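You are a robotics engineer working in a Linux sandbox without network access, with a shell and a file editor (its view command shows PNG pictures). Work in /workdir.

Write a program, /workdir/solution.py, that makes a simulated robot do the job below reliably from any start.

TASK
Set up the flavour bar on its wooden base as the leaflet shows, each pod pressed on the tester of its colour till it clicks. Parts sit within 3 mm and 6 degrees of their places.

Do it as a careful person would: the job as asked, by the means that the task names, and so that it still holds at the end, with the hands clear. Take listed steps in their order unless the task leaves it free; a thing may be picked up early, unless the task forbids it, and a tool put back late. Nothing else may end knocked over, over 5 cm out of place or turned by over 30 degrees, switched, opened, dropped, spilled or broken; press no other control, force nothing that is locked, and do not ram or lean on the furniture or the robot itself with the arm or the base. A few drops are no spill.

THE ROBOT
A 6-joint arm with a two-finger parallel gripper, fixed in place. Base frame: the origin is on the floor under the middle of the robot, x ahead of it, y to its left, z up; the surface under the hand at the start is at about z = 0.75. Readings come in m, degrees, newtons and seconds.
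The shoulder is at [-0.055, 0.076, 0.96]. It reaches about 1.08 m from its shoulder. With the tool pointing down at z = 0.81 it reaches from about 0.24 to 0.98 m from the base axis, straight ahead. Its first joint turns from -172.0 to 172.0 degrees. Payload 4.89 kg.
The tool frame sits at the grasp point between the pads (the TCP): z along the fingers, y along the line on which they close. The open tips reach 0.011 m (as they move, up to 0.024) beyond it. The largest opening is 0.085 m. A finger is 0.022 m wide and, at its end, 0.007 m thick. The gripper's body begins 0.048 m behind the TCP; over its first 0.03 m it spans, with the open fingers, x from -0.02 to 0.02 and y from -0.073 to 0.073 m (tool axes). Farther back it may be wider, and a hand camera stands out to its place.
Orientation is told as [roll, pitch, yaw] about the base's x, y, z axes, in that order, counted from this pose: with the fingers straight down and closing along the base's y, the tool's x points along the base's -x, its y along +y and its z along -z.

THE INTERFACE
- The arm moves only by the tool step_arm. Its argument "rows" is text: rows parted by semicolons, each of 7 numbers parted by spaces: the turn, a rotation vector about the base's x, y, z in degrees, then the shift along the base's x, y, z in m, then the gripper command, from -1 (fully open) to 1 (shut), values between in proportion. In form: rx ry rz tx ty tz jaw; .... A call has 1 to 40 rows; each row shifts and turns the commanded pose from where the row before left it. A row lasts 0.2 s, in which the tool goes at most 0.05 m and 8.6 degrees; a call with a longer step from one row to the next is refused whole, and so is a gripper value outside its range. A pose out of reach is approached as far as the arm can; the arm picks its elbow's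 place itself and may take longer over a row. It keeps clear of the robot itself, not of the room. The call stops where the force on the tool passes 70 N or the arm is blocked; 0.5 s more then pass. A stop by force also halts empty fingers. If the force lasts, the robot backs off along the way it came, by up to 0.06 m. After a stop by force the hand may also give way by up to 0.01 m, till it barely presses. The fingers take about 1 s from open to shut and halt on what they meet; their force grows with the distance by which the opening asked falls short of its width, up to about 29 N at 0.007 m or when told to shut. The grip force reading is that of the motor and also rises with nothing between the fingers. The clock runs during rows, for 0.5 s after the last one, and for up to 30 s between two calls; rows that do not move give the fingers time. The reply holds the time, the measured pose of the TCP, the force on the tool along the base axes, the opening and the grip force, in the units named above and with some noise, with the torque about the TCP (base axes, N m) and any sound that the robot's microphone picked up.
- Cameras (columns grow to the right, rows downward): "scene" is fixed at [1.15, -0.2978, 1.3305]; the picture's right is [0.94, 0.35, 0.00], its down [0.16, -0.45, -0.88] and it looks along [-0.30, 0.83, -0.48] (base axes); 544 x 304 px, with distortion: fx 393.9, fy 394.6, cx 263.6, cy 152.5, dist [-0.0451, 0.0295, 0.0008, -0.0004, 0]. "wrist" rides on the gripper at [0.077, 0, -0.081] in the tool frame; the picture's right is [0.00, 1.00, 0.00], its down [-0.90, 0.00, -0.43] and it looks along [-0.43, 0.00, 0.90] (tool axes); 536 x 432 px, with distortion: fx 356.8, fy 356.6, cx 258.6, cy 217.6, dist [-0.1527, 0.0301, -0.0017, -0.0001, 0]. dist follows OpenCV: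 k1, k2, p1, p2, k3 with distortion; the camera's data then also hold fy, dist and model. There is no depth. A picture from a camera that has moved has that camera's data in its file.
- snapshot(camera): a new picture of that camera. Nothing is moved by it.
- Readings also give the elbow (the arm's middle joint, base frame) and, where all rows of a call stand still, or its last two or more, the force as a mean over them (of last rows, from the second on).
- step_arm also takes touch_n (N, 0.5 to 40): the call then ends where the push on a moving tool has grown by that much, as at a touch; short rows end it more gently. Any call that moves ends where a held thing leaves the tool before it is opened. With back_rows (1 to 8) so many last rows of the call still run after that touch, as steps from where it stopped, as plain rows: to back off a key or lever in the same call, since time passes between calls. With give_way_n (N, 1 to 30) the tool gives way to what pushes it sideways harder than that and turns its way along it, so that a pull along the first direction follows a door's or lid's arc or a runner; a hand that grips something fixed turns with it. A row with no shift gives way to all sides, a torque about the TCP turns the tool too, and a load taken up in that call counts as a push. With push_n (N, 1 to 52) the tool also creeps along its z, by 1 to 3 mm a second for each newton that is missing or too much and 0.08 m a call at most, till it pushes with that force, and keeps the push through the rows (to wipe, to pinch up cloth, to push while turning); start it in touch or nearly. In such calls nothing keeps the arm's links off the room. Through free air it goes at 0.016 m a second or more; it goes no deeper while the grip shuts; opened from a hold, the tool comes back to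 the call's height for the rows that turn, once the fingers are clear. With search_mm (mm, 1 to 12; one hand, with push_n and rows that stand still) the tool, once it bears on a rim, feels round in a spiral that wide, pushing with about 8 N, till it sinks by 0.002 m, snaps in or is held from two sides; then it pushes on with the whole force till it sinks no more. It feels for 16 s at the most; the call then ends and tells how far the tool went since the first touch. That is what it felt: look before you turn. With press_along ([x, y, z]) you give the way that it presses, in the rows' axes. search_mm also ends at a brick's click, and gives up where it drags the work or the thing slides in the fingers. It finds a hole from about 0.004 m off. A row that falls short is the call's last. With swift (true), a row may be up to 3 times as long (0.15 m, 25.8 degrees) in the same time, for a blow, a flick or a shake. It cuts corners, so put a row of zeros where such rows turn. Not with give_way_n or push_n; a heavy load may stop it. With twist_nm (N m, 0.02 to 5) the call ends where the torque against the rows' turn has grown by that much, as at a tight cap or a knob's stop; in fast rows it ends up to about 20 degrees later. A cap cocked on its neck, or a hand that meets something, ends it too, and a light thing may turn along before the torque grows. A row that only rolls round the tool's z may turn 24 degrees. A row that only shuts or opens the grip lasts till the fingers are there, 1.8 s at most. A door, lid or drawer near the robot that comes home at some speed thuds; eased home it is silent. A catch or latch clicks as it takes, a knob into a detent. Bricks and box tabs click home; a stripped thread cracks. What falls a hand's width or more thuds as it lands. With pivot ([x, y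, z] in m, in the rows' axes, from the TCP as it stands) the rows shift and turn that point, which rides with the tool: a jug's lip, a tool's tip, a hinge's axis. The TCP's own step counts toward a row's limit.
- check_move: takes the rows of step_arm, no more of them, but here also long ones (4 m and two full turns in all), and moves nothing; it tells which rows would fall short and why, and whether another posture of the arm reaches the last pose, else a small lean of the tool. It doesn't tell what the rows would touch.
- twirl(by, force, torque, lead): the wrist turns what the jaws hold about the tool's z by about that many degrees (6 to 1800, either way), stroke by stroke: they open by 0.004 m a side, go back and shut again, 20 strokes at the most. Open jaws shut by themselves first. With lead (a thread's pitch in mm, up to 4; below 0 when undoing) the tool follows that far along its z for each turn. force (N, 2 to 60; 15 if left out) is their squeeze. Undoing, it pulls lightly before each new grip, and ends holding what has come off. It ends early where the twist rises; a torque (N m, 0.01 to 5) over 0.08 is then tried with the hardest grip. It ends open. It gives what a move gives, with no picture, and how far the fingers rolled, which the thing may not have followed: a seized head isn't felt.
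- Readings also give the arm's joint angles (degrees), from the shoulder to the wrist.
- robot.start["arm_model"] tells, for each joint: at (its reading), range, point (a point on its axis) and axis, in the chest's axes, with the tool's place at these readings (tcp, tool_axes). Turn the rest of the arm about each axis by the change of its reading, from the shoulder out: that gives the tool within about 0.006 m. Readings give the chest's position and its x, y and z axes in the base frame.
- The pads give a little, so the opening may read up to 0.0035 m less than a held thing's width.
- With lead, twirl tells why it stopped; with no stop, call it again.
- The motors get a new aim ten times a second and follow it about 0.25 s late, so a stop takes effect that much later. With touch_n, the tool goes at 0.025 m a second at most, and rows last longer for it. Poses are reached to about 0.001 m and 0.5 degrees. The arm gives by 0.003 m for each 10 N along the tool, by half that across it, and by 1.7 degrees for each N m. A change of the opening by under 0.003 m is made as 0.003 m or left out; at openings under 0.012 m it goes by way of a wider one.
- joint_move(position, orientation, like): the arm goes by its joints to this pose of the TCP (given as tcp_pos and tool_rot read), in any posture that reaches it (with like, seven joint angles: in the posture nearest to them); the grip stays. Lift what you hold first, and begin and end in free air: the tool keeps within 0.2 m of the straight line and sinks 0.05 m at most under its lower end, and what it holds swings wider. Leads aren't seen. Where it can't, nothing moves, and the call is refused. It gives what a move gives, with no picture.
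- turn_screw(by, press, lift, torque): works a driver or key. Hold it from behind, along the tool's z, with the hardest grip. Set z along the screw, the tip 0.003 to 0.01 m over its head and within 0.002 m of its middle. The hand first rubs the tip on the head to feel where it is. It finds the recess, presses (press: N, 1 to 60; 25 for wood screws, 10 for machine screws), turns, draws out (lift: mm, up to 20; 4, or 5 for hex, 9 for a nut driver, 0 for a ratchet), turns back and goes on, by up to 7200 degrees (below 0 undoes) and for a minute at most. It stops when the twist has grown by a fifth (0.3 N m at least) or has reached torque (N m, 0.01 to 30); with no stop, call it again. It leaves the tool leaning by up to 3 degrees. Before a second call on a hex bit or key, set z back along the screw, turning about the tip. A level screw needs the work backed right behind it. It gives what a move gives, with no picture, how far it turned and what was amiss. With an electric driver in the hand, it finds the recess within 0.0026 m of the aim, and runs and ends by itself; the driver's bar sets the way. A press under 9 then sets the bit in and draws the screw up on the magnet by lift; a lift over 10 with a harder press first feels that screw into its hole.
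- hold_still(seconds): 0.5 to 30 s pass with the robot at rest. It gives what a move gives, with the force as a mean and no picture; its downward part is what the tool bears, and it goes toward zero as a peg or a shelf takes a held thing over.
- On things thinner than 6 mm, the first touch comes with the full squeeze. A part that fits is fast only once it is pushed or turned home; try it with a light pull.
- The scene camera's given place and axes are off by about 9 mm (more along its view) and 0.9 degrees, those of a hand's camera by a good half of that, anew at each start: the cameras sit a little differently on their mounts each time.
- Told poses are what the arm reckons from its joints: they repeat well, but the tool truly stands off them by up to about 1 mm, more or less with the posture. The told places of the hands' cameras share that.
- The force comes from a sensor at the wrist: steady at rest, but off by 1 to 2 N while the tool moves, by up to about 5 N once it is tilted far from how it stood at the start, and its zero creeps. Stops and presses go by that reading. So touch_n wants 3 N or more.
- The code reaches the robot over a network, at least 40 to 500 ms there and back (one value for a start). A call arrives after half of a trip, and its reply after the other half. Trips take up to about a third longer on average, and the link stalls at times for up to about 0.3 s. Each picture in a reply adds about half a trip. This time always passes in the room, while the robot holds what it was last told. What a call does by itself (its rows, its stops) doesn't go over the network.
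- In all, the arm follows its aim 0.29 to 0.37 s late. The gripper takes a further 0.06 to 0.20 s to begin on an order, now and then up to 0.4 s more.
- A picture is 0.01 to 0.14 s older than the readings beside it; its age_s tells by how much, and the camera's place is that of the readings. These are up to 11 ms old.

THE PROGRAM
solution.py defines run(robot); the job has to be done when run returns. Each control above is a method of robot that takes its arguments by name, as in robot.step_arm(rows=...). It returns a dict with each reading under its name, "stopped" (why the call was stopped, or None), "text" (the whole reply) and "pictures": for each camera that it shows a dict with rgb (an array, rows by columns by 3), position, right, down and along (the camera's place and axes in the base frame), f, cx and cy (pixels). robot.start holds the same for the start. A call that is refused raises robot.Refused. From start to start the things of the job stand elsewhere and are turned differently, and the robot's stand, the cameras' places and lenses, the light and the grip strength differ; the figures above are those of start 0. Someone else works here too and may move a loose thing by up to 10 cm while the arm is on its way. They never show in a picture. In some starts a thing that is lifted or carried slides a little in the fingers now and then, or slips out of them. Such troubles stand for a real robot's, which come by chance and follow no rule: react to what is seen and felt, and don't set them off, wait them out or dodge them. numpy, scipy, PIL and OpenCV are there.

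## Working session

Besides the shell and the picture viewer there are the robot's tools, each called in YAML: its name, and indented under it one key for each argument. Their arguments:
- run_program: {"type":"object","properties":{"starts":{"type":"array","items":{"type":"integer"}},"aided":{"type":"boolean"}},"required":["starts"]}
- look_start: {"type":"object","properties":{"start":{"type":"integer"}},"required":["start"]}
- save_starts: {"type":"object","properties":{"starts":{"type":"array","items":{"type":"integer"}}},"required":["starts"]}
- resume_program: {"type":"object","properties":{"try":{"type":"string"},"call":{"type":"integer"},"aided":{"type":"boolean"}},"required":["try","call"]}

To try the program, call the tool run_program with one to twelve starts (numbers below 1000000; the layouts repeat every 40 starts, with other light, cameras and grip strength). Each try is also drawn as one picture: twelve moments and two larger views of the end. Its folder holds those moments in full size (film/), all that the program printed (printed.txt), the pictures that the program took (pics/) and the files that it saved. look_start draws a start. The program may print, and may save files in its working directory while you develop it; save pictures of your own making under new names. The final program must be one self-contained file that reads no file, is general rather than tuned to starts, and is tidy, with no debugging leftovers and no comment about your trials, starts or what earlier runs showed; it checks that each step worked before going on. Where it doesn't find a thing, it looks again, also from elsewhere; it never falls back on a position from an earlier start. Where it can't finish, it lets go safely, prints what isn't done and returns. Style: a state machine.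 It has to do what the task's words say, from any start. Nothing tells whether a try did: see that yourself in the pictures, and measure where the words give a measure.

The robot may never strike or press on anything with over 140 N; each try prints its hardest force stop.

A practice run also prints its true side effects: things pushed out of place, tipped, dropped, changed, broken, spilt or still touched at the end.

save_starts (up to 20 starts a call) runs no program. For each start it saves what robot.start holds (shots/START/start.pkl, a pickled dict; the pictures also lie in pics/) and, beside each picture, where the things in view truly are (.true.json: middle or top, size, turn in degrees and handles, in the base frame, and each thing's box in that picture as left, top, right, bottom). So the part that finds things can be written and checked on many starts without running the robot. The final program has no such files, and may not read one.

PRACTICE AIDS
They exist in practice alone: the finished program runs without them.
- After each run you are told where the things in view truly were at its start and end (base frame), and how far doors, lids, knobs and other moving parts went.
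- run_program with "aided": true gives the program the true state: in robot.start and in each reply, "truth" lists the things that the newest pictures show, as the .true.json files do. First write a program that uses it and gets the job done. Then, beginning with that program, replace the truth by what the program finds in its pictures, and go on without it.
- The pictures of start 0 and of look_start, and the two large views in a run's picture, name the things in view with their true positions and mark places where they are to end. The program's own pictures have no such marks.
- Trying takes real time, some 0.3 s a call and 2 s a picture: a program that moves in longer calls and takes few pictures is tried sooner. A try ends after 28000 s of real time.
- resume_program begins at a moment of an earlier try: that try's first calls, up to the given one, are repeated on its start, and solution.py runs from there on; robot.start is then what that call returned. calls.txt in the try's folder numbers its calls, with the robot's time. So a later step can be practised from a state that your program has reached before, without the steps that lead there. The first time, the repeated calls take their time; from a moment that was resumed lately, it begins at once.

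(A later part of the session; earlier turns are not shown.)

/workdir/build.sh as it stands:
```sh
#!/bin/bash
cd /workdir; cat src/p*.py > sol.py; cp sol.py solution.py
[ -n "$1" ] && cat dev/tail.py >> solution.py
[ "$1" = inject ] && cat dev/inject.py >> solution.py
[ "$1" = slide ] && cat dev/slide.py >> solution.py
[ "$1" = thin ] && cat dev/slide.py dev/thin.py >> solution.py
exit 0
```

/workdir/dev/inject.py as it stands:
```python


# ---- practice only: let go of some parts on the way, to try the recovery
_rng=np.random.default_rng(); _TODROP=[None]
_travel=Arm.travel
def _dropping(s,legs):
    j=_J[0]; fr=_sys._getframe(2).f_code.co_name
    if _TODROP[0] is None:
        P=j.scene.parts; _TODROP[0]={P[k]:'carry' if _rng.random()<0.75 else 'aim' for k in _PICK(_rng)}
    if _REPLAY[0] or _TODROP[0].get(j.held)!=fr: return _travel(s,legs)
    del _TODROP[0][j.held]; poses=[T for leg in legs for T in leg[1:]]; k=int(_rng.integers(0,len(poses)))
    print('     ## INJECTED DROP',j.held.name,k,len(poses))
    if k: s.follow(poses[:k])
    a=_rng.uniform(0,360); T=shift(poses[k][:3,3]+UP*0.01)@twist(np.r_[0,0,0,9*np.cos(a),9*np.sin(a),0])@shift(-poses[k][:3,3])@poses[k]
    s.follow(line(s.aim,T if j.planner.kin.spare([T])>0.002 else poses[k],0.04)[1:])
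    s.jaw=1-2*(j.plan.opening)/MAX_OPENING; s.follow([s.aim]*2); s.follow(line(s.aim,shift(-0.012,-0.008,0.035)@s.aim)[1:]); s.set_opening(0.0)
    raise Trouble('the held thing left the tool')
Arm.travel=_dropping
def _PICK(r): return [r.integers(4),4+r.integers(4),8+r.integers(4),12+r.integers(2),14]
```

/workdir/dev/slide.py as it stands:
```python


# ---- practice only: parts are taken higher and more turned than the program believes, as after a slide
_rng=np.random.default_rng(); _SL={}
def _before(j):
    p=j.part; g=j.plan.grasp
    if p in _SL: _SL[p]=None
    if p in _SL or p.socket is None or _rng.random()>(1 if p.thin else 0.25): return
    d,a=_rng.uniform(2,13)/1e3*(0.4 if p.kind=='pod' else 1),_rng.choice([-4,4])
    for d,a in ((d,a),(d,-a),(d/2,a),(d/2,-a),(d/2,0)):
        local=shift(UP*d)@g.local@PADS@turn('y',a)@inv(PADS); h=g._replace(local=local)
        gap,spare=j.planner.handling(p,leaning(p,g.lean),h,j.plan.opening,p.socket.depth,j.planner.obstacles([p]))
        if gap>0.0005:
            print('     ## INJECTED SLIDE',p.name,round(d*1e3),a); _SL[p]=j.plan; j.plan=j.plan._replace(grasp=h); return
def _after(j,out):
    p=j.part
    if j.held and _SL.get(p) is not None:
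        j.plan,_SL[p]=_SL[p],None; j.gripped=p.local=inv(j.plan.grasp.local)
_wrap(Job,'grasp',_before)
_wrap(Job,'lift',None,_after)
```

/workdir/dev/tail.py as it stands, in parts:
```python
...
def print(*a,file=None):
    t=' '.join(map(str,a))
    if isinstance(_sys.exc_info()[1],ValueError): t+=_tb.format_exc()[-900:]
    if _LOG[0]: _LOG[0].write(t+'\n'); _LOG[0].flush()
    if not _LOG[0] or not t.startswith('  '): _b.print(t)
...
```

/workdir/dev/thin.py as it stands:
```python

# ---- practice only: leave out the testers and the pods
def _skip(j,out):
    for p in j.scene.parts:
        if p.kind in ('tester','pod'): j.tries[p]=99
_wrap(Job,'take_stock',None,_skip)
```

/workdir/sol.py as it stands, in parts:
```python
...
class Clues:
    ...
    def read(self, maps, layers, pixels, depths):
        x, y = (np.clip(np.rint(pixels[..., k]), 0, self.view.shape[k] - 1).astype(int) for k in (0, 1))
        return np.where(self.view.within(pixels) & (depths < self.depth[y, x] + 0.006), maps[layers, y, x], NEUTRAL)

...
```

```bash
cd /workdir; sed -n 560,740p src/p6_job.py; cat dev/tail.py
```

```text
            return self.aim
        tool = stand @ self.plan.grasp.local
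        if self.short() < self.goal.depth + 0.045:
            self.rise(0.045)
        self.go((shift(UP * rise) @ tool for rise in (0.06, 0.045, 0.034)), slack=0.015)
        touched = arm.feel(shift(-0.01 * UP) @ tool, 2 * TOUCH)
        self.check_grip()
        if not touched or arm.pose[2, 3] > tool[2, 3] + 0.022:
            raise Trouble("it does not come to stand on its edge")
        arm.set_opening(LEAST_OPENING)
        arm.feel(tool, TOUCH)
        arm.set_opening(0.0)
        self.check_grip()
        scene.hand.put(arm.aim)
        part.pose = stand
        arm.glide(shift(UP * HOVER) @ arm.aim)
        scene.refine_squared(self.look(), part)
        self.gripped = part.local
        return self.aim

    def lay(self):
        self.arm.feel(shift(-0.008 * UP) @ self.way_in()[0], TOUCH)
        self.check_grip()
        return self.release

    def insert(self):
        """Feel the part into its socket; where it meets the rim, try a little to each side."""
        arm, depth = self.arm, self.goal.depth
        home, axis = self.way_in()
        if self.part.thin and not self.by_faces:
            asides = np.outer(SWEEP, self.target()[:3, 1])
        else:
            across = unit(home[:3, 1] - axis * (axis @ home[:3, 1]))
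            asides = PROBES @ (np.cross(across, axis), across)
        beyond = 0.0 if self.goal.socket and depth < self.goal.socket.depth else 0.006
        rim, clear = depth, depth + HOVER - 0.003
        arm.heard = ""
        for aside in asides:
            arm.glide(shift(aside + axis * clear) @ home)
            end = shift(aside - axis * beyond) @ home
            touched = arm.feel(end, TOUCH, SLOW if self.squared else 2 * SLOW)
            self.check_grip()
            if self.short() < rim - (0.006 if self.by_faces else min(0.0035, 0.4 * depth)):
                break
            rim, clear = max(depth, self.short() - TOUCH_GAP), self.short() + 0.005
            arm.glide(shift(axis * 0.005) @ arm.aim)
            if self.by_faces and not self.squared:
                return self.square_up
        else:
            raise Trouble("it does not go in")
        for force in (8.0, 14.0):
            if touched and self.short() > rim - depth + 0.003:
                touched = arm.feel(end, force)
        amiss = self.by_faces and beyond and (not touched or self.short() < -0.003)  # it has swung aside
        if self.short() > 0.005:
            self.scene.refine_held(self.look(), self.part, True)
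            astray = np.linalg.norm(np.cross(axis, (arm.pose @ self.part.local @ inv(self.target()))[:3, :3] @ axis))
            amiss = self.short() > max(0.005, depth - 0.007) or astray > 0.06
        if amiss:
            arm.glide(shift(axis * (depth + HOVER - self.short())) @ arm.aim, 0.006)
            raise Trouble("it sticks on the way in")
        return self.release

    def release(self):
        part, goal, arm = self.part, self.goal, self.arm
        pose = arm.aim @ part.local
        arm.set_opening(self.plan.opening)
        self.reviewed = False
        self.last_seen[part] = pose[:3, 3]
        part.put(*((goal.local, goal.holder, goal.socket) if goal.socket else (pose,)))
        if "snap" in arm.heard and self.at_home(part):
            self.clicked.add(part)
        away = self.planner.stand_off(part, pose, arm.aim, self.plan.opening)
        arm.glide(shift(way_out(arm.aim) * away) @ arm.aim, 0.008)
        if not self.at_home(part):
            self.tries[part] += 1
            self.barred[part].clear()
            return self.next_part
        return self.check

    def check(self):
        views = [self.look()]
        self.scene.confirm(views[0], self.scene.base)
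        return self.judge if self.scene.refine_socketed(views, self.part, released=True) else self.locate

    def judge(self):
        part = self.part
        proud = self.felt.get(part, part.local[2, 3] - part.seat(part.socket)[2, 3])
        silent = part.kind == "pod" and part not in self.clicked
        if (silent or proud > 0.002) and self.presses[part] < 2:
            return self.press
        if proud > 0.003:
            self.tries[part] += 1
            return self.choose_grasp if self.tries[part] < MOST_TRIES else self.next_part
        self.done.add(part)
        return self.next_part

    def press(self):
        """Push the part home with the shut fingertips, a pod till it clicks, and feel how high it stands."""
        part, arm = self.part, self.arm
        self.presses[part] += 1
        axis = part.holder.pose[:3, 2]
        top = apply(part.pose, UP * part.size[2] / 2)
        proud = part.local[2, 3] - part.seat(part.socket)[2, 3]
        tool = self.planner.pushing(part, top, axis, -0.004 * axis)
        if tool is None or self.scene.riders(part):
            raise Trouble("its top can't be reached")
        arm.set_opening(0.0)
        self.go([shift(axis * STAND_OFF) @ tool])
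        arm.heard = ""
        end = shift(-(0.008 + max(proud, 0)) * axis) @ tool
        if not arm.feel(end, TOUCH):
            self.shun(part)
            raise Trouble("the fingertips missed it")
        for force in (15.0, 28.0, 40.0, 52.0) if part.kind == "pod" else (8.0 * self.presses[part],):
            arm.push([arm.aim] * 8, force, -axis)
            if "snap" in arm.heard:
                self.clicked.add(part)
                break
        arm.glide(shift(axis * (0.008 + 0.0006 * force)) @ arm.aim)
        arm.feel(end, TOUCH)
        self.felt[part] = proud + axis @ (arm.pose[:3, 3] - tool[:3, 3]) - TOUCH_GAP
        arm.glide(shift(axis * STAND_OFF) @ tool)
        if not -0.005 < self.felt[part] < 0.7 * part.socket.depth:
            self.shun(part)
            raise Trouble("it does not stand in its socket")
        return self.check

    # ---- states: trouble and the end

    def recover(self):
        """Back away, with the part if it is still in the fingers, and take up the job again."""
        part, arm = self.part, self.arm
        self.tries[part] += 1
        self.misses += 1
        self.scene.hand.put(arm.pose)
        self.rise(0.05, UP if self.held else way_out(arm.aim))
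        if self.held and self.slipped:
            self.lose(part)
            return self.search
        if self.held:
            return self.carry if self.misses < 6 else self.set_down
        if part is None and self.tries[None] >= MOST_TRIES:
            return self.retire
        return self.resume

    def set_down(self):
        """Lower the part over bare table, or where it is if that fails, till it touches, and let go."""
        part, arm = self.part, self.arm
        if self.misses < 8:
            self.rise(0.08)
            spot = self.find_room()
            self.go(shift(spot + UP * rise - T[:3, 3]) @ T for rise in (0.2, 0.26)
                    for T in (arm.aim, turn("z", heading(spot)) @ DOWN_TOOL))
        self.scene.hand.put(arm.pose)
        arm.feel(shift(UP * (TABLE_Z - part.lowest() - 0.01)) @ arm.aim, TOUCH)
        self.lose(part)
        arm.set_opening(self.plan.opening)
        raise Trouble("it was set down")

    def review(self):
        """Look over the whole bar once more, and go back to what is not seen in its place."""
        scene = self.scene
        if self.reviewed:
            return self.retire
        self.reviewed = True
        self.find_holder(scene.base)
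        centre = scene.base.pose[:3, 3] + UP * 0.06
        views = [self.look_at(centre, 0.3, yaws, (-20, -10, -30)) for yaws in ((45, 25), (-45, -25))]
        for part in [part for part in scene.parts if part in self.done]:
            if not any(scene.refine_socketed([view], part, released=True) for view in views):
                self.doubt(part)
        return self.next_part

    def retire(self):
        if self.scene.base.known:
            self.look_at(self.scene.base.pose[:3, 3], 0.4)


def run(robot):
    Job(robot).run()


# ---- development wrapper
import pickle as _pickle, traceback as _tb, sys as _sys, time as _time
np.set_printoptions(suppress=True,precision=1,linewidth=200)
_K=np.array([1e3,1e3,1e3,1,1,1])
import builtins as _b
_LOG=[None]; _REPLAY=[False]
def print(*a,file=None):
    t=' '.join(map(str,a))
    if isinstance(_sys.exc_info()[1],ValueError): t+=_tb.format_exc()[-900:]
    if _LOG[0]: _LOG[0].write(t+'\n'); _LOG[0].flush()
    if not _LOG[0] or not t.startswith('  '): _b.print(t)
class _Rec:
    def __init__(s,r): s.r=r; s.start=r.start; s.Refused=r.Refused; s.log=[('start',{},r.start)]
    def __getattr__(s,n):
        def f(**kw):
            try: out=getattr(s.r,n)(**kw)
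            except s.Refused as e: s.log.append((n,kw,{'refused':str(e)})); raise
            s.log.append((n,kw,out))
            if out.get('heard') or (out.get('stopped') and 'as much as' not in out['stopped']): print('     !![%d] heard=%s stopped=%s'%(len(s.log)-1,out.get('heard'),out.get('stopped')))
            for k in out:
                if k.startswith('out of reach'): print('     !![%d] %s %s'%(len(s.log)-1,k,out[k]))
            return out
        return f
_R=[None]; _QUIET=[0]
_fit=fit
def fit(views,thing,things,spread,frame=None):
    r=_fit(views,thing,things,spread,frame); F=thing.pose if frame is None else frame
    if not _QUIET[0]: print('       fit %-14s %.2f n%d'%(thing.name,r.score,r.count),untwist(inv(F)@r.pose@inv(thing.pose)@F)*_K)
    return r
def _wrap(cls,name,before=None,after=None):
    f=getattr(cls,name)
    def g(s,*a,**k):
        if before: before(s,*a)
        out=f(s,*a,**k)
        if after: after(s,out,*a)
        return out
    g.__name__=name; setattr(cls,name,g)
_STATES='survey calibrate take_stock locate search inspect choose_grasp choose_stop nudge make_way approach grasp lift carry aim square_up lay insert release check judge press recover set_down review retire'.split()
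for _n in _STATES:
    if hasattr(Job,_n): _wrap(Job,_n,lambda s,n=_n:print('  [%d] %s %s'%(len(_R[0].log),n.upper(),s.part.name if s.part else '')))
_ST=[]
def _snap(j,name):
    T=j.scene.things
    _ST.append(dict(call=len(_R[0].log),state=name,part=T.index(j.part) if j.part else None,aim=j.arm.aim.copy(),reply={k:v for k,v in j.arm.reply.items() if k not in('truth','pictures')},mount=j.scene.lens.mount.copy(),white=j.scene.lens.white,
        things=[(t.kind,t.flavour,t.local,None if t.holder is None else T.index(t.holder),None if t.socket is None else t.holder.sockets.index(t.socket)) for t in T]))
for _n in _STATES: _wrap(Job,_n,lambda s,n=_n:_snap(s,n))
def _ms(s,o,v,p,*a):
    _q(-1)
    if not _QUIET[0]: print('       measure %s %d views %.2f/%.2f'%(p.name,len(v),o[0].score,o[1]),p.pose[:3,3]*1e3,'up',p.pose[2,:3]*10)
_wrap(Scene,'measure',lambda s,*a:_q(1),_ms)
def _q(d): _QUIET[0]+=d
_wrap(Scene,'discover',lambda s,*a:_q(1),lambda s,o,v,t,*a:(_q(-1),print('       discover',t.name,o,t.pose[:3,3]*1e3 if o else '')))
_wrap(Scene,'seek',lambda s,*a:_q(1),lambda s,o,v,t,*a:(_q(-1),print('       seek',t.name,o,*((t.pose[:3,3]*1e3,'up',t.pose[2,:3]*10,t.holder and t.holder.name) if o else ()))))
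_wrap(Scene,'take_stock',None,lambda s,o,v,r:print('       stock',[(t.name,round(t.socket.x*1e3)) for t in s.riders(r)]))
_wrap(Job,'calibrate',None,lambda s,o:print('       mount',s.scene.lens.mount*_K,'base',s.scene.base.pose[:3,3]*1e3))
def _plan(s,o):
    p=s.plan
    if p: print('       plan cost %.1f w%.0f open%.0f tilt %.0f/%.0f lean %s at'%(p.cost,p.grasp.width*1e3,p.opening*1e3,tilt_of(-(s.part.pose@p.grasp.local)[:3,2]),tilt_of(-(p.goal.pose@p.grasp.local)[:3,2]),max(p.grasp.lean,key=abs)),p.grasp.local[:3,3]*1e3,'goal',p.goal.holder and p.goal.holder.name,'flip' if p.goal.socket and p.goal.local[0,0]<0 else '')
_wrap(Job,'approach',lambda s:_plan(s,0))
_J=[None]
def _feel(s,o,goal,force,*a):
    j=_J[0]; x=''
    if j.held and j.goal is not None:
        home,axis=j.way_in(); x='short %.1f of %.1f'%(1e3*axis@(s.pose[:3,3]-home[:3,3]),j.goal.depth*1e3)
    print('       feel',force,o,'left %.1f'%(1e3*apart(s.pose,goal)[0]),x,'F',s.reply['contact_force'])
_wrap(Arm,'feel',None,_feel)
_wrap(Arm,'push',None,lambda s,o,p,f,d:print('       push',f,'moved',(s.pose[:3,3]-p[0][:3,3])*1e3,'F',s.reply['contact_force']))
_wrap(Arm,'set_opening',None,lambda s,o,w:print('       grip %.1f'%(s.opening*1e3)) if w==0 else None)
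def run(robot):
    if not _REPLAY[0]: _LOG[0]=open('trace.txt','w')
    r=_R[0]=_Rec(robot); t0=_time.process_time()
    try: _J[0]=Job(r); _J[0].run()
    except Exception: print(_tb.format_exc()); print('CRASH')
    finally:
        print('calls',len(r.log),'pics',sum(n=='snapshot' for n,_,_ in r.log),'cpu %.0f'%(_time.process_time()-t0),'clock',_J[0].arm.reply['clock'])
        if not _REPLAY[0]: _pickle.dump(r.log,open('rec.pkl','wb')); _pickle.dump(_ST,open('states.pkl','wb'))
```

```bash
cd /workdir; ./build.sh debug; python -c "import ast;ast.parse(open('solution.py').read());print('ok')"; python -m pyflakes sol.py 2>&1 | head
```

```text
ok
python3.13: No module named pyflakes
```

run_program:
  starts: [57,58,59,60,63,64,66,68,69,70,73,74]

```text
start 57: the program ran to its end; ended at 880 s after 443 calls; force stops 0; side effects: none; picture: runs/027_start57/film.png
truly, at the start (base frame, m): flavour bar base middle [0.488, 0.422, 0.764], turned 58.0 degrees; tobacco plate middle [0.721, 0.234, 0.78], turned -45.0 degrees; tobacco tester middle [0.399, 0.671, 0.796], turned -47.0 degrees; menthol plate middle [0.656, 0.298, 0.78], turned -45.0 degrees; menthol tester middle [0.462, 0.604, 0.796], turned -47.0 degrees; vanilla plate middle [0.754, 0.201, 0.78], turned -45.0 degrees; vanilla tester middle [0.368, 0.705, 0.796], turned -47.0 degrees; cherry plate middle [0.689, 0.266, 0.78], turned -45.0 degrees; cherry tester middle [0.43, 0.638, 0.796], turned -47.0 degrees; grooved post middle [0.709, 0.318, 0.834], turned -45.0 degrees; grooved post middle [0.773, 0.254, 0.834], turned -45.0 degrees; header board middle [0.782, 0.328, 0.788], turned -45.0 degrees; tobacco pod middle [0.412, 0.558, 0.781], turned -47.0 degrees;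 menthol pod middle [0.38, 0.525, 0.756], turned -142.0 degrees; vanilla pod middle [0.35, 0.626, 0.781], turned -47.0 degrees
truly, at the end (base frame, m): flavour bar base middle [0.488, 0.422, 0.764], turned 58.0 degrees; tobacco plate middle [0.48, 0.334, 0.784], turned 58.0 degrees; tobacco tester middle [0.448, 0.355, 0.796], turned 58.0 degrees; menthol plate middle [0.508, 0.379, 0.785], turned 58.0 degrees; menthol tester middle [0.476, 0.399, 0.797], turned 58.0 degrees; vanilla plate middle [0.535, 0.422, 0.786], turned 58.0 degrees; vanilla tester middle [0.504, 0.443, 0.798], turned 58.0 degrees; cherry plate middle [0.563, 0.466, 0.787], turned 58.0 degrees; cherry tester middle [0.531, 0.487, 0.799], turned 58.0 degrees; grooved post middle [0.408, 0.367, 0.833], turned -122.0 degrees; grooved post middle [0.502, 0.516, 0.835], turned -122.0 degrees; header board middle [0.455, 0.44, 0.902], turned 58.0 degrees; tobacco pod middle [0.447, 0.355, 0.845], turned -122.0 degrees; menthol pod middle [0.475, 0.399, 0.846], turned 58.0 degrees; vanilla pod middle [0.503, 0.442, 0.847], turned -122.0 degrees; cherry pod middle [0.531, 0.486, 0.847], turned 58.0 degrees
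cherry pod: stopped in row 12: the held thing left the tool; the commanded pose is now the measured one
post: stopped in row 4: the held thing left the tool; the commanded pose is now the measured one
cherry tester: its top can't be reached
The flavour bar is set up.
calls 444 pics 118 cpu 134 clock 879.7

start 58: the program ran to its end; ended at 792 s after 435 calls; force stops 0; side effects: none; picture: runs/027_start58/film.png
truly, at the start (base frame, m): flavour bar base middle [0.717, 0.421, 0.764], turned 56.0 degrees; tobacco plate middle [0.857, 0.235, 0.78], turned -45.0 degrees; tobacco tester middle [0.534, 0.671, 0.796], turned -45.0 degrees; menthol plate middle [0.792, 0.3, 0.78], turned -45.0 degrees; menthol tester middle [0.599, 0.606, 0.796], turned -45.0 degrees; vanilla plate middle [0.889, 0.203, 0.78], turned -45.0 degrees; vanilla tester middle [0.502, 0.703, 0.796], turned -45.0 degrees; cherry plate middle [0.824, 0.268, 0.78], turned -45.0 degrees; cherry tester middle [0.567, 0.638, 0.796], turned -45.0 degrees; grooved post middle [0.845, 0.319, 0.834], turned -45.0 degrees; grooved post middle [0.909, 0.256, 0.834], turned -45.0 degrees; header board middle [0.918, 0.329, 0.788], turned -45.0 degrees; tobacco pod middle [0.469, 0.572, 0.756], turned 47.0 degrees; menthol pod middle [0.555, 0.5, 0.757], turned 153.0 degrees; vanilla pod middle [0.487, 0.623, 0.781], turned -45.0 degrees; cherry pod middle [0.404, 0.638, 0.756], turned 37.0 degrees
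truly, at the end (base frame, m): flavour bar base middle [0.717, 0.421, 0.764], turned 56.0 degrees; tobacco plate middle [0.706, 0.334, 0.785], turned 56.0 degrees; tobacco tester middle [0.675, 0.356, 0.797], turned 56.0 degrees; menthol plate middle [0.735, 0.377, 0.786], turned 56.0 degrees; menthol tester middle [0.704, 0.398, 0.797], turned 56.0 degrees; vanilla plate middle [0.764, 0.42, 0.786], turned 56.0 degrees; vanilla tester middle [0.733, 0.442, 0.798], turned 56.0 degrees; cherry plate middle [0.793, 0.463, 0.787], turned 57.0 degrees; cherry tester middle [0.762, 0.485, 0.799], turned 56.0 degrees; grooved post middle [0.635, 0.369, 0.833], turned -124.0 degrees; grooved post middle [0.733, 0.515, 0.835], turned -124.0 degrees; header board middle [0.684, 0.441, 0.902], turned 56.0 degrees; tobacco pod middle [0.674, 0.355, 0.845], turned 56.0 degrees; menthol pod middle [0.703, 0.398, 0.846], turned 57.0 degrees; vanilla pod middle [0.732, 0.441, 0.847], turned -124.0 degrees; cherry pod middle [0.761, 0.484, 0.848], turned 56.0 degrees
The flavour bar is set up.
calls 436 pics 116 cpu 132 clock 791.9

start 59: the program ran to its end; ended at 920 s after 485 calls; force stops 0; side effects: none; picture: runs/027_start59/film.png
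truly, at the start (base frame, m): flavour bar base middle [0.749, 0.422, 0.764], turned -146.0 degrees; tobacco plate middle [0.892, 0.199, 0.78], turned -45.0 degrees; tobacco tester middle [0.57, 0.635, 0.796], turned -45.0 degrees; menthol plate middle [0.827, 0.264, 0.78], turned -45.0 degrees; menthol tester middle [0.635, 0.57, 0.796], turned -45.0 degrees; vanilla plate middle [0.925, 0.167, 0.78], turned -45.0 degrees; vanilla tester middle [0.537, 0.668, 0.796], turned -45.0 degrees; cherry plate middle [0.86, 0.232, 0.78], turned -45.0 degrees; cherry tester middle [0.602, 0.602, 0.796], turned -45.0 degrees; grooved post middle [0.88, 0.284, 0.834], turned -45.0 degrees; grooved post middle [0.944, 0.22, 0.834], turned -45.0 degrees; header board middle [0.954, 0.293, 0.788], turned -45.0 degrees; tobacco pod middle [0.521, 0.522, 0.756], turned 26.0 degrees; menthol pod middle [0.483, 0.565, 0.756], turned -134.0 degrees; vanilla pod middle [0.523, 0.588, 0.781], turned -45.0 degrees; cherry pod middle [0.49, 0.62, 0.781], turned -45.0 degrees
truly, at the end (base frame, m): flavour bar base middle [0.749, 0.422, 0.764], turned -146.0 degrees; tobacco plate middle [0.79, 0.498, 0.787], turned -146.0 degrees; tobacco tester middle [0.812, 0.468, 0.799], turned -146.0 degrees; menthol plate middle [0.747, 0.47, 0.786], turned -146.0 degrees; menthol tester middle [0.769, 0.438, 0.798], turned -146.0 degrees; vanilla plate middle [0.704, 0.44, 0.786], turned -146.0 degrees; vanilla tester middle [0.726, 0.409, 0.798], turned -146.0 degrees; cherry plate middle [0.661, 0.411, 0.785], turned -146.0 degrees; cherry tester middle [0.682, 0.38, 0.797], turned -146.0 degrees; grooved post middle [0.696, 0.341, 0.833], turned -146.0 degrees; grooved post middle [0.842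, 0.44, 0.835], turned -146.0 degrees; header board middle [0.769, 0.389, 0.902], turned -146.0 degrees; tobacco pod middle [0.812, 0.467, 0.848], turned 35.0 degrees; menthol pod middle [0.769, 0.438, 0.847], turned 34.0 degrees; vanilla pod middle [0.726, 0.408, 0.846], turned -146.0 degrees; cherry pod middle [0.682, 0.379, 0.846], turned -146.0 degrees
menthol tester: stopped in row 6: the held thing left the tool; the commanded pose is now the measured one
post: it does not go in
The flavour bar is set up.
calls 486 pics 120 cpu 118 clock 919.9

start 60: the program ran to its end; ended at 828 s after 418 calls; force stops 0; side effects: none; picture: runs/027_start60/film.png
truly, at the start (base frame, m): flavour bar base middle [0.671, 0.426, 0.764], turned 41.0 degrees; tobacco plate middle [0.857, 0.235, 0.78], turned -45.0 degrees; tobacco tester middle [0.535, 0.67, 0.796], turned -45.0 degrees; menthol plate middle [0.792, 0.3, 0.78], turned -45.0 degrees; menthol tester middle [0.6, 0.605, 0.796], turned -45.0 degrees; vanilla plate middle [0.89, 0.202, 0.78], turned -45.0 degrees; vanilla tester middle [0.502, 0.703, 0.796], turned -45.0 degrees; cherry plate middle [0.824, 0.267, 0.78], turned -45.0 degrees; cherry tester middle [0.567, 0.638, 0.796], turned -45.0 degrees; grooved post middle [0.845, 0.319, 0.834], turned -45.0 degrees; grooved post middle [0.909, 0.255, 0.834], turned -45.0 degrees; header board middle [0.919, 0.329, 0.788], turned -45.0 degrees; tobacco pod middle [0.591, 0.508, 0.759], turned 35.0 degrees; menthol pod middle [0.52, 0.59, 0.781], turned -45.0 degrees; vanilla pod middle [0.626, 0.543, 0.759], turned -175.0 degrees; cherry pod middle [0.538, 0.502, 0.756], turned -144.0 degrees
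truly, at the end (base frame, m): flavour bar base middle [0.671, 0.426, 0.764], turned 41.0 degrees; tobacco plate middle [0.638, 0.345, 0.784], turned 41.0 degrees; tobacco tester middle [0.613, 0.374, 0.796], turned 41.0 degrees; menthol plate middle [0.677, 0.378, 0.785], turned 41.0 degrees; menthol tester middle [0.653, 0.408, 0.797], turned 41.0 degrees; vanilla plate middle [0.717, 0.412, 0.786], turned 41.0 degrees; vanilla tester middle [0.692, 0.441, 0.798], turned 41.0 degrees; cherry plate middle [0.756, 0.447, 0.787], turned 41.0 degrees; cherry tester middle [0.731, 0.476, 0.799], turned 40.0 degrees; grooved post middle [0.579, 0.396, 0.833], turned -139.0 degrees; grooved post middle [0.712, 0.512, 0.835], turned -139.0 degrees; header board middle [0.645, 0.454, 0.902], turned 41.0 degrees; tobacco pod middle [0.613, 0.373, 0.845], turned -140.0 degrees; menthol pod middle [0.652, 0.407, 0.846], turned -139.0 degrees; vanilla pod middle [0.692, 0.441, 0.847], turned 41.0 degrees; cherry pod middle [0.731, 0.475, 0.847], turned 41.0 degrees
The flavour bar is set up.
calls 419 pics 111 cpu 151 clock 827.4

start 63: the program ran to its end; ended at 930 s after 451 calls; force stops 0; side effects: none; picture: runs/027_start63/film.png
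truly, at the start (base frame, m): flavour bar base middle [0.67, 0.441, 0.764], turned 29.0 degrees; tobacco plate middle [0.857, 0.235, 0.78], turned -45.0 degrees; tobacco tester middle [0.535, 0.67, 0.796], turned -45.0 degrees; menthol plate middle [0.792, 0.3, 0.78], turned -45.0 degrees; menthol tester middle [0.6, 0.605, 0.796], turned -45.0 degrees; vanilla plate middle [0.89, 0.202, 0.78], turned -45.0 degrees; vanilla tester middle [0.502, 0.703, 0.796], turned -45.0 degrees; cherry plate middle [0.824, 0.267, 0.78], turned -45.0 degrees; cherry tester middle [0.567, 0.638, 0.796], turned -45.0 degrees; grooved post middle [0.845, 0.319, 0.834], turned -45.0 degrees; grooved post middle [0.909, 0.255, 0.834], turned -45.0 degrees; header board middle [0.919, 0.329, 0.788], turned -45.0 degrees; tobacco pod middle [0.594, 0.535, 0.759], turned 145.0 degrees; menthol pod middle [0.461, 0.579, 0.756], turned -149.0 degrees; vanilla pod middle [0.487, 0.623, 0.781], turned -45.0 degrees; cherry pod middle [0.617, 0.665, 0.759], turned -145.0 degrees
truly, at the end (base frame, m): flavour bar base middle [0.67, 0.441, 0.764], turned 29.0 degrees; tobacco plate middle [0.621, 0.368, 0.784], turned 29.0 degrees; tobacco tester middle [0.602, 0.402, 0.796], turned 29.0 degrees; menthol plate middle [0.666, 0.393, 0.785], turned 29.0 degrees; menthol tester middle [0.648, 0.427, 0.797], turned 29.0 degrees; vanilla plate middle [0.712, 0.418, 0.786], turned 29.0 degrees; vanilla tester middle [0.694, 0.452, 0.798], turned 29.0 degrees; cherry plate middle [0.757, 0.444, 0.787], turned 29.0 degrees; cherry tester middle [0.739, 0.477, 0.799], turned 29.0 degrees; grooved post middle [0.728, 0.516, 0.835], turned -151.0 degrees; grooved post middle [0.574, 0.431, 0.833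], turned -151.0 degrees; header board middle [0.649, 0.473, 0.902], turned 29.0 degrees; tobacco pod middle [0.602, 0.401, 0.845], turned 29.0 degrees; menthol pod middle [0.647, 0.427, 0.846], turned -151.0 degrees; vanilla pod middle [0.693, 0.451, 0.847], turned -151.0 degrees; cherry pod middle [0.739, 0.477, 0.847], turned 29.0 degrees
The flavour bar is set up.
calls 452 pics 115 cpu 124 clock 929.4

start 64: the program ran to its end; ended at 964 s after 413 calls; force stops 0; side effects: none; picture: runs/027_start64/film.png
truly, at the start (base frame, m): flavour bar base middle [0.668, 0.281, 0.764], turned -126.0 degrees; tobacco plate middle [0.822, 0.129, 0.78], turned -45.0 degrees; tobacco tester middle [0.499, 0.564, 0.796], turned -45.0 degrees; menthol plate middle [0.757, 0.194, 0.78], turned -45.0 degrees; menthol tester middle [0.564, 0.499, 0.796], turned -45.0 degrees; vanilla plate middle [0.854, 0.096, 0.78], turned -45.0 degrees; vanilla tester middle [0.467, 0.597, 0.796], turned -45.0 degrees; cherry plate middle [0.789, 0.161, 0.78], turned -45.0 degrees; cherry tester middle [0.532, 0.532, 0.796], turned -45.0 degrees; grooved post middle [0.81, 0.213, 0.834], turned -45.0 degrees; grooved post middle [0.873, 0.149, 0.834], turned -45.0 degrees; header board middle [0.883, 0.223, 0.788], turned -45.0 degrees; tobacco pod middle [0.588, 0.438, 0.759], turned -110.0 degrees; menthol pod middle [0.484, 0.484, 0.781], turned -45.0 degrees; vanilla pod middle [0.46, 0.443, 0.756], turned 66.0 degrees; cherry pod middle [0.423, 0.619, 0.757], turned 62.0 degrees
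truly, at the end (base frame, m): flavour bar base middle [0.668, 0.281, 0.764], turned -126.0 degrees; tobacco plate middle [0.68, 0.367, 0.787], turned -125.0 degrees; tobacco tester middle [0.712, 0.344, 0.799], turned -126.0 degrees; menthol plate middle [0.65, 0.325, 0.786], turned -126.0 degrees; menthol tester middle [0.682, 0.303, 0.798], turned -126.0 degrees; vanilla plate middle [0.62, 0.283, 0.785], turned -125.0 degrees; vanilla tester middle [0.651, 0.26, 0.797], turned -125.0 degrees; cherry plate middle [0.59, 0.24, 0.784], turned -125.0 degrees; cherry tester middle [0.621, 0.218, 0.796], turned -125.0 degrees; grooved post middle [0.647, 0.186, 0.833], turned -125.0 degrees; grooved post middle [0.749, 0.329, 0.835], turned -126.0 degrees; header board middle [0.697, 0.257, 0.902], turned -125.0 degrees; tobacco pod middle [0.711, 0.344, 0.847], turned 55.0 degrees; menthol pod middle [0.681, 0.302, 0.847], turned -125.0 degrees; vanilla pod middle [0.651, 0.259, 0.846], turned 56.0 degrees; cherry pod middle [0.62, 0.217, 0.845], turned 55.0 degrees
The flavour bar is set up.
calls 414 pics 108 cpu 124 clock 963.4

start 66: the program ran to its end; ended at 1352 s after 540 calls; force stops 0; side effects: none; picture: runs/027_start66/film.png
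truly, at the start (base frame, m): flavour bar base middle [0.603, 0.436, 0.764], turned 53.0 degrees; tobacco plate middle [0.786, 0.235, 0.78], turned -45.0 degrees; tobacco tester middle [0.464, 0.671, 0.796], turned -45.0 degrees; menthol plate middle [0.721, 0.3, 0.78], turned -45.0 degrees; menthol tester middle [0.529, 0.605, 0.796], turned -45.0 degrees; vanilla plate middle [0.819, 0.203, 0.78], turned -45.0 degrees; vanilla tester middle [0.431, 0.703, 0.796], turned -45.0 degrees; cherry plate middle [0.754, 0.268, 0.78], turned -45.0 degrees; cherry tester middle [0.496, 0.638, 0.796], turned -45.0 degrees; grooved post middle [0.774, 0.319, 0.834], turned -45.0 degrees; grooved post middle [0.838, 0.256, 0.834], turned -45.0 degrees; header board middle [0.848, 0.329, 0.788], turned -45.0 degrees; menthol pod middle [0.41, 0.561, 0.756], turned 19.0 degrees; vanilla pod middle [0.416, 0.623, 0.781], turned -45.0 degrees; sign holder middle [0.809, 0.29, 0.762], turned -45.0 degrees
truly, at the end (base frame, m): flavour bar base middle [0.603, 0.436, 0.764], turned 53.0 degrees; tobacco plate middle [0.588, 0.35, 0.784], turned 53.0 degrees; tobacco tester middle [0.558, 0.372, 0.796], turned 53.0 degrees; menthol plate middle [0.619, 0.39, 0.785], turned 53.0 degrees; menthol tester middle [0.589, 0.413, 0.797], turned 53.0 degrees; vanilla plate middle [0.65, 0.432, 0.786], turned 53.0 degrees; vanilla tester middle [0.62, 0.455, 0.798], turned 53.0 degrees; cherry plate middle [0.681, 0.474, 0.787], turned 53.0 degrees; cherry tester middle [0.651, 0.497, 0.799], turned 53.0 degrees; grooved post middle [0.519, 0.387, 0.833], turned -127.0 degrees; grooved post middle [0.625, 0.528, 0.835], turned -127.0 degrees; header board middle [0.572, 0.457, 0.902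], turned 53.0 degrees; tobacco pod middle [0.558, 0.371, 0.845], turned 53.0 degrees; menthol pod middle [0.589, 0.413, 0.846], turned 53.0 degrees; vanilla pod middle [0.62, 0.455, 0.847], turned -127.0 degrees; cherry pod middle [0.651, 0.496, 0.847], turned 53.0 degrees
truly, parts that move: puff tester's pump knob slides from 0 (shut) to 78 (open) mm: -0 at the start, -0 to -0 on the way, -0 at the end; blister cover turns from 0 (shut) to 120 (open) degrees: -0 at the start, -0 to -0 on the way, -0 at the end; 12 V socket switch turns from -12 (shut) to 12 (open) degrees: -12 at the start, -12 to -12 on the way, -12 at the end; kit box lid turns from 0 (shut) to 105 (open) degrees: 97 at the start, 97 to 97 on the way, 97 at the end; kit box left flap turns from 0 (shut) to 100 (open) degrees: 66 at the start, 66 to 66 on the way, 66 at the end; kit box right flap turns from 0 (shut) to 100 (open) degrees: 14 at the start, 14 to 14 on the way, 14 at the end
post: stopped in row 10: the held thing left the tool; the commanded pose is now the measured one
post: it is not where it was seen
post: it is not where it was seen
post: it is not where it was seen
post: it is not where it was seen
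post: it is not where it was seen
The flavour bar is set up.
calls 541 pics 154 cpu 413 clock 1351.6

start 68: the program ran to its end; ended at 757 s after 396 calls; force stops 0; side effects: none; picture: runs/027_start68/film.png
truly, at the start (base frame, m): flavour bar base middle [0.626, 0.499, 0.764], turned 5.0 degrees; tobacco plate middle [0.786, 0.306, 0.78], turned -45.0 degrees; tobacco tester middle [0.464, 0.741, 0.796], turned -45.0 degrees; menthol plate middle [0.721, 0.371, 0.78], turned -45.0 degrees; menthol tester middle [0.529, 0.676, 0.796], turned -45.0 degrees; vanilla plate middle [0.819, 0.273, 0.78], turned -45.0 degrees; vanilla tester middle [0.431, 0.774, 0.796], turned -45.0 degrees; cherry plate middle [0.754, 0.338, 0.78], turned -45.0 degrees; cherry tester middle [0.496, 0.709, 0.796], turned -45.0 degrees; grooved post middle [0.774, 0.39, 0.834], turned -45.0 degrees; grooved post middle [0.838, 0.326, 0.834], turned -45.0 degrees; header board middle [0.848, 0.4, 0.788], turned -45.0 degrees; tobacco pod middle [0.489, 0.572, 0.758], turned -15.0 degrees; menthol pod middle [0.449, 0.661, 0.781], turned -45.0 degrees; vanilla pod middle [0.416, 0.694, 0.781], turned -45.0 degrees; cherry pod middle [0.384, 0.726, 0.781], turned -45.0 degrees
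truly, at the end (base frame, m): flavour bar base middle [0.626, 0.499, 0.764], turned 5.0 degrees; tobacco plate middle [0.552, 0.453, 0.785], turned 5.0 degrees; tobacco tester middle [0.548, 0.491, 0.797], turned 4.0 degrees; menthol plate middle [0.603, 0.457, 0.785], turned 5.0 degrees; menthol tester middle [0.6, 0.495, 0.798], turned 4.0 degrees; vanilla plate middle [0.654, 0.461, 0.786], turned 5.0 degrees; vanilla tester middle [0.652, 0.499, 0.798], turned 5.0 degrees; cherry plate middle [0.706, 0.465, 0.787], turned 4.0 degrees; cherry tester middle [0.704, 0.503, 0.799], turned 4.0 degrees; grooved post middle [0.71, 0.543, 0.836], turned 4.0 degrees; grooved post middle [0.534, 0.53, 0.833], turned 4.0 degrees; header board middle [0.62, 0.536, 0.902], turned 4.0 degrees; tobacco pod middle [0.548, 0.491, 0.846], turned -176.0 degrees; menthol pod middle [0.6, 0.495, 0.846], turned 4.0 degrees; vanilla pod middle [0.651, 0.498, 0.847], turned 4.0 degrees; cherry pod middle [0.703, 0.502, 0.848], turned 5.0 degrees
The flavour bar is set up.
calls 397 pics 102 cpu 78 clock 756.6

start 69: the program ran to its end; ended at 925 s after 457 calls; force stops 0; side effects: none; picture: runs/027_start69/film.png
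truly, at the start (base frame, m): flavour bar base middle [0.717, 0.432, 0.764], turned 74.0 degrees; tobacco plate middle [0.892, 0.27, 0.78], turned -45.0 degrees; tobacco tester middle [0.57, 0.706, 0.796], turned -45.0 degrees; menthol plate middle [0.827, 0.335, 0.78], turned -45.0 degrees; menthol tester middle [0.635, 0.641, 0.796], turned -45.0 degrees; vanilla plate middle [0.925, 0.238, 0.78], turned -45.0 degrees; vanilla tester middle [0.537, 0.738, 0.796], turned -45.0 degrees; cherry plate middle [0.86, 0.303, 0.78], turned -45.0 degrees; cherry tester middle [0.602, 0.673, 0.796], turned -45.0 degrees; grooved post middle [0.88, 0.354, 0.834], turned -45.0 degrees; grooved post middle [0.944, 0.291, 0.834], turned -45.0 degrees; header board middle [0.954, 0.364, 0.788], turned -45.0 degrees; tobacco pod middle [0.619, 0.535, 0.759], turned -127.0 degrees; menthol pod middle [0.671, 0.585, 0.759], turned 114.0 degrees; vanilla pod middle [0.515, 0.605, 0.756], turned -133.0 degrees; cherry pod middle [0.675, 0.676, 0.759], turned 90.0 degrees
truly, at the end (base frame, m): flavour bar base middle [0.717, 0.432, 0.764], turned 74.0 degrees; tobacco plate middle [0.734, 0.345, 0.785], turned 74.0 degrees; tobacco tester middle [0.698, 0.356, 0.796], turned 74.0 degrees; menthol plate middle [0.748, 0.395, 0.785], turned 74.0 degrees; menthol tester middle [0.711, 0.406, 0.797], turned 74.0 degrees; vanilla plate middle [0.762, 0.446, 0.786], turned 74.0 degrees; vanilla tester middle [0.726, 0.456, 0.798], turned 74.0 degrees; cherry plate middle [0.777, 0.496, 0.787], turned 74.0 degrees; cherry tester middle [0.74, 0.506, 0.799], turned 74.0 degrees; grooved post middle [0.704, 0.525, 0.835], turned -106.0 degrees; grooved post middle [0.656, 0.356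, 0.833], turned -106.0 degrees; header board middle [0.679, 0.44, 0.902], turned 74.0 degrees; tobacco pod middle [0.697, 0.355, 0.845], turned 74.0 degrees; menthol pod middle [0.711, 0.405, 0.846], turned 74.0 degrees; vanilla pod middle [0.726, 0.455, 0.847], turned 74.0 degrees; cherry pod middle [0.74, 0.505, 0.847], turned 74.0 degrees
The flavour bar is set up.
calls 458 pics 126 cpu 206 clock 925.1

start 70: the program ran to its end; ended at 1018 s after 463 calls; force stops 0; side effects: none; picture: runs/027_start70/film.png
truly, at the start (base frame, m): flavour bar base middle [0.623, 0.369, 0.764], turned 75.0 degrees; tobacco plate middle [0.816, 0.201, 0.78], turned -50.0 degrees; tobacco tester middle [0.499, 0.635, 0.796], turned -45.0 degrees; menthol plate middle [0.757, 0.271, 0.78], turned -50.0 degrees; menthol tester middle [0.564, 0.57, 0.796], turned -45.0 degrees; vanilla plate middle [0.846, 0.165, 0.78], turned -50.0 degrees; vanilla tester middle [0.466, 0.668, 0.796], turned -45.0 degrees; cherry plate middle [0.787, 0.236, 0.78], turned -50.0 degrees; cherry tester middle [0.532, 0.603, 0.796], turned -45.0 degrees; grooved post middle [0.811, 0.285, 0.834], turned -50.0 degrees; grooved post middle [0.87, 0.217, 0.834], turned -50.0 degrees; header board middle [0.886, 0.289, 0.788], turned -50.0 degrees; tobacco pod middle [0.555, 0.496, 0.759], turned -171.0 degrees; menthol pod middle [0.484, 0.555, 0.781], turned -45.0 degrees; vanilla pod middle [0.455, 0.523, 0.756], turned 53.0 degrees
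truly, at the end (base frame, m): flavour bar base middle [0.623, 0.369, 0.764], turned 75.0 degrees; tobacco plate middle [0.64, 0.284, 0.784], turned 75.0 degrees; tobacco tester middle [0.604, 0.293, 0.796], turned 75.0 degrees; menthol plate middle [0.654, 0.333, 0.785], turned 75.0 degrees; menthol tester middle [0.618, 0.344, 0.797], turned 74.0 degrees; vanilla plate middle [0.669, 0.384, 0.786], turned 75.0 degrees; vanilla tester middle [0.632, 0.394, 0.798], turned 75.0 degrees; cherry plate middle [0.683, 0.433, 0.787], turned 75.0 degrees; cherry tester middle [0.645, 0.444, 0.799], turned 75.0 degrees; grooved post middle [0.562, 0.294, 0.833], turned -105.0 degrees; grooved post middle [0.609, 0.463, 0.835], turned -105.0 degrees; header board middle [0.586, 0.377, 0.902], turned 75.0 degrees; tobacco pod middle [0.604, 0.292, 0.845], turned 74.0 degrees; menthol pod middle [0.618, 0.343, 0.846], turned -106.0 degrees; vanilla pod middle [0.631, 0.393, 0.847], turned 75.0 degrees; cherry pod middle [0.645, 0.443, 0.847], turned 75.0 degrees
The flavour bar is set up.
calls 464 pics 125 cpu 189 clock 1017.2

start 73: the program ran to its end; ended at 960 s after 430 calls; force stops 0; side effects: none; picture: runs/027_start73/film.png
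truly, at the start (base frame, m): flavour bar base middle [0.761, 0.482, 0.764], turned -132.0 degrees; tobacco plate middle [0.857, 0.305, 0.78], turned -45.0 degrees; tobacco tester middle [0.535, 0.741, 0.796], turned -45.0 degrees; menthol plate middle [0.792, 0.371, 0.78], turned -45.0 degrees; menthol tester middle [0.6, 0.676, 0.796], turned -45.0 degrees; vanilla plate middle [0.89, 0.273, 0.78], turned -45.0 degrees; vanilla tester middle [0.502, 0.774, 0.796], turned -45.0 degrees; cherry plate middle [0.824, 0.338, 0.78], turned -45.0 degrees; cherry tester middle [0.567, 0.709, 0.796], turned -45.0 degrees; grooved post middle [0.845, 0.39, 0.834], turned -45.0 degrees; grooved post middle [0.909, 0.326, 0.834], turned -45.0 degrees; header board middle [0.919, 0.4, 0.788], turned -45.0 degrees; tobacco pod middle [0.485, 0.622, 0.756], turned 172.0 degrees; menthol pod middle [0.597, 0.591, 0.759], turned -52.0 degrees; vanilla pod middle [0.487, 0.694, 0.781], turned -45.0 degrees; cherry pod middle [0.638, 0.715, 0.759], turned -73.0 degrees
truly, at the end (base frame, m): flavour bar base middle [0.761, 0.482, 0.764], turned -132.0 degrees; tobacco plate middle [0.784, 0.567, 0.787], turned 48.0 degrees; tobacco tester middle [0.812, 0.541, 0.799], turned -132.0 degrees; menthol plate middle [0.749, 0.528, 0.786], turned -132.0 degrees; menthol tester middle [0.777, 0.502, 0.798], turned -133.0 degrees; vanilla plate middle [0.713, 0.489, 0.786], turned -132.0 degrees; vanilla tester middle [0.742, 0.464, 0.798], turned -132.0 degrees; cherry plate middle [0.678, 0.451, 0.785], turned -132.0 degrees; cherry tester middle [0.706, 0.426, 0.797], turned -132.0 degrees; grooved post middle [0.848, 0.521, 0.835], turned 47.0 degrees; grooved post middle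 [0.729, 0.391, 0.833], turned -132.0 degrees; header board middle [0.788, 0.455, 0.902], turned 47.0 degrees; tobacco pod middle [0.811, 0.54, 0.848], turned 48.0 degrees; menthol pod middle [0.776, 0.502, 0.847], turned 48.0 degrees; vanilla pod middle [0.741, 0.464, 0.846], turned -132.0 degrees; cherry pod middle [0.706, 0.425, 0.846], turned 47.0 degrees
The flavour bar is set up.
calls 431 pics 110 cpu 156 clock 959.1

start 74: the program ran to its end; ended at 966 s after 430 calls; force stops 0; side effects: none; picture: runs/027_start74/film.png
truly, at the start (base frame, m): flavour bar base middle [0.637, 0.507, 0.764], turned -145.0 degrees; tobacco plate middle [0.79, 0.31, 0.78], turned -48.0 degrees; tobacco tester middle [0.464, 0.741, 0.796], turned -45.0 degrees; menthol plate middle [0.729, 0.379, 0.78], turned -48.0 degrees; menthol tester middle [0.529, 0.676, 0.796], turned -45.0 degrees; vanilla plate middle [0.821, 0.276, 0.78], turned -48.0 degrees; vanilla tester middle [0.431, 0.774, 0.796], turned -45.0 degrees; cherry plate middle [0.76, 0.345, 0.78], turned -48.0 degrees; cherry tester middle [0.496, 0.709, 0.796], turned -45.0 degrees; grooved post middle [0.783, 0.395, 0.834], turned -48.0 degrees; grooved post middle [0.843, 0.328, 0.834], turned -48.0 degrees; header board middle [0.857, 0.401, 0.788], turned -48.0 degrees; tobacco pod middle [0.389, 0.66, 0.756], turned 39.0 degrees; menthol pod middle [0.449, 0.661, 0.781], turned -45.0 degrees; vanilla pod middle [0.416, 0.694, 0.781], turned -45.0 degrees; cherry pod middle [0.43, 0.608, 0.756], turned -99.0 degrees
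truly, at the end (base frame, m): flavour bar base middle [0.637, 0.507, 0.764], turned -145.0 degrees; tobacco plate middle [0.677, 0.585, 0.787], turned -145.0 degrees; tobacco tester middle [0.699, 0.553, 0.799], turned -145.0 degrees; menthol plate middle [0.635, 0.554, 0.786], turned -145.0 degrees; menthol tester middle [0.657, 0.524, 0.798], turned -146.0 degrees; vanilla plate middle [0.592, 0.525, 0.785], turned -145.0 degrees; vanilla tester middle [0.614, 0.494, 0.797], turned -145.0 degrees; cherry plate middle [0.549, 0.495, 0.785], turned -146.0 degrees; cherry tester middle [0.571, 0.465, 0.797], turned -145.0 degrees; grooved post middle [0.73, 0.525, 0.835], turned -145.0 degrees; grooved post middle [0.585, 0.425, 0.833], turned -145.0 degrees; header board middle [0.656, 0.474, 0.902], turned -146.0 degrees; tobacco pod middle [0.699, 0.552, 0.848], turned 36.0 degrees; menthol pod middle [0.656, 0.523, 0.847], turned -146.0 degrees; vanilla pod middle [0.613, 0.494, 0.846], turned -145.0 degrees; cherry pod middle [0.57, 0.464, 0.845], turned 35.0 degrees
The flavour bar is set up.
calls 431 pics 112 cpu 126 clock 965.3
```

```bash
cd /workdir; cat dev/t.sh
```

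```text
t () 
{ 
    awk -v a=$2 -v b=$3 '{if(match($0,/^  \[[0-9]+\]/)){c=substr($0,4,RLENGTH-4)+0} if(c>=a&&c<=b)print}' runs/$1/trace.txt | grep -v "fit base\|rack  " | cut -c1-${4:-150}
}
```

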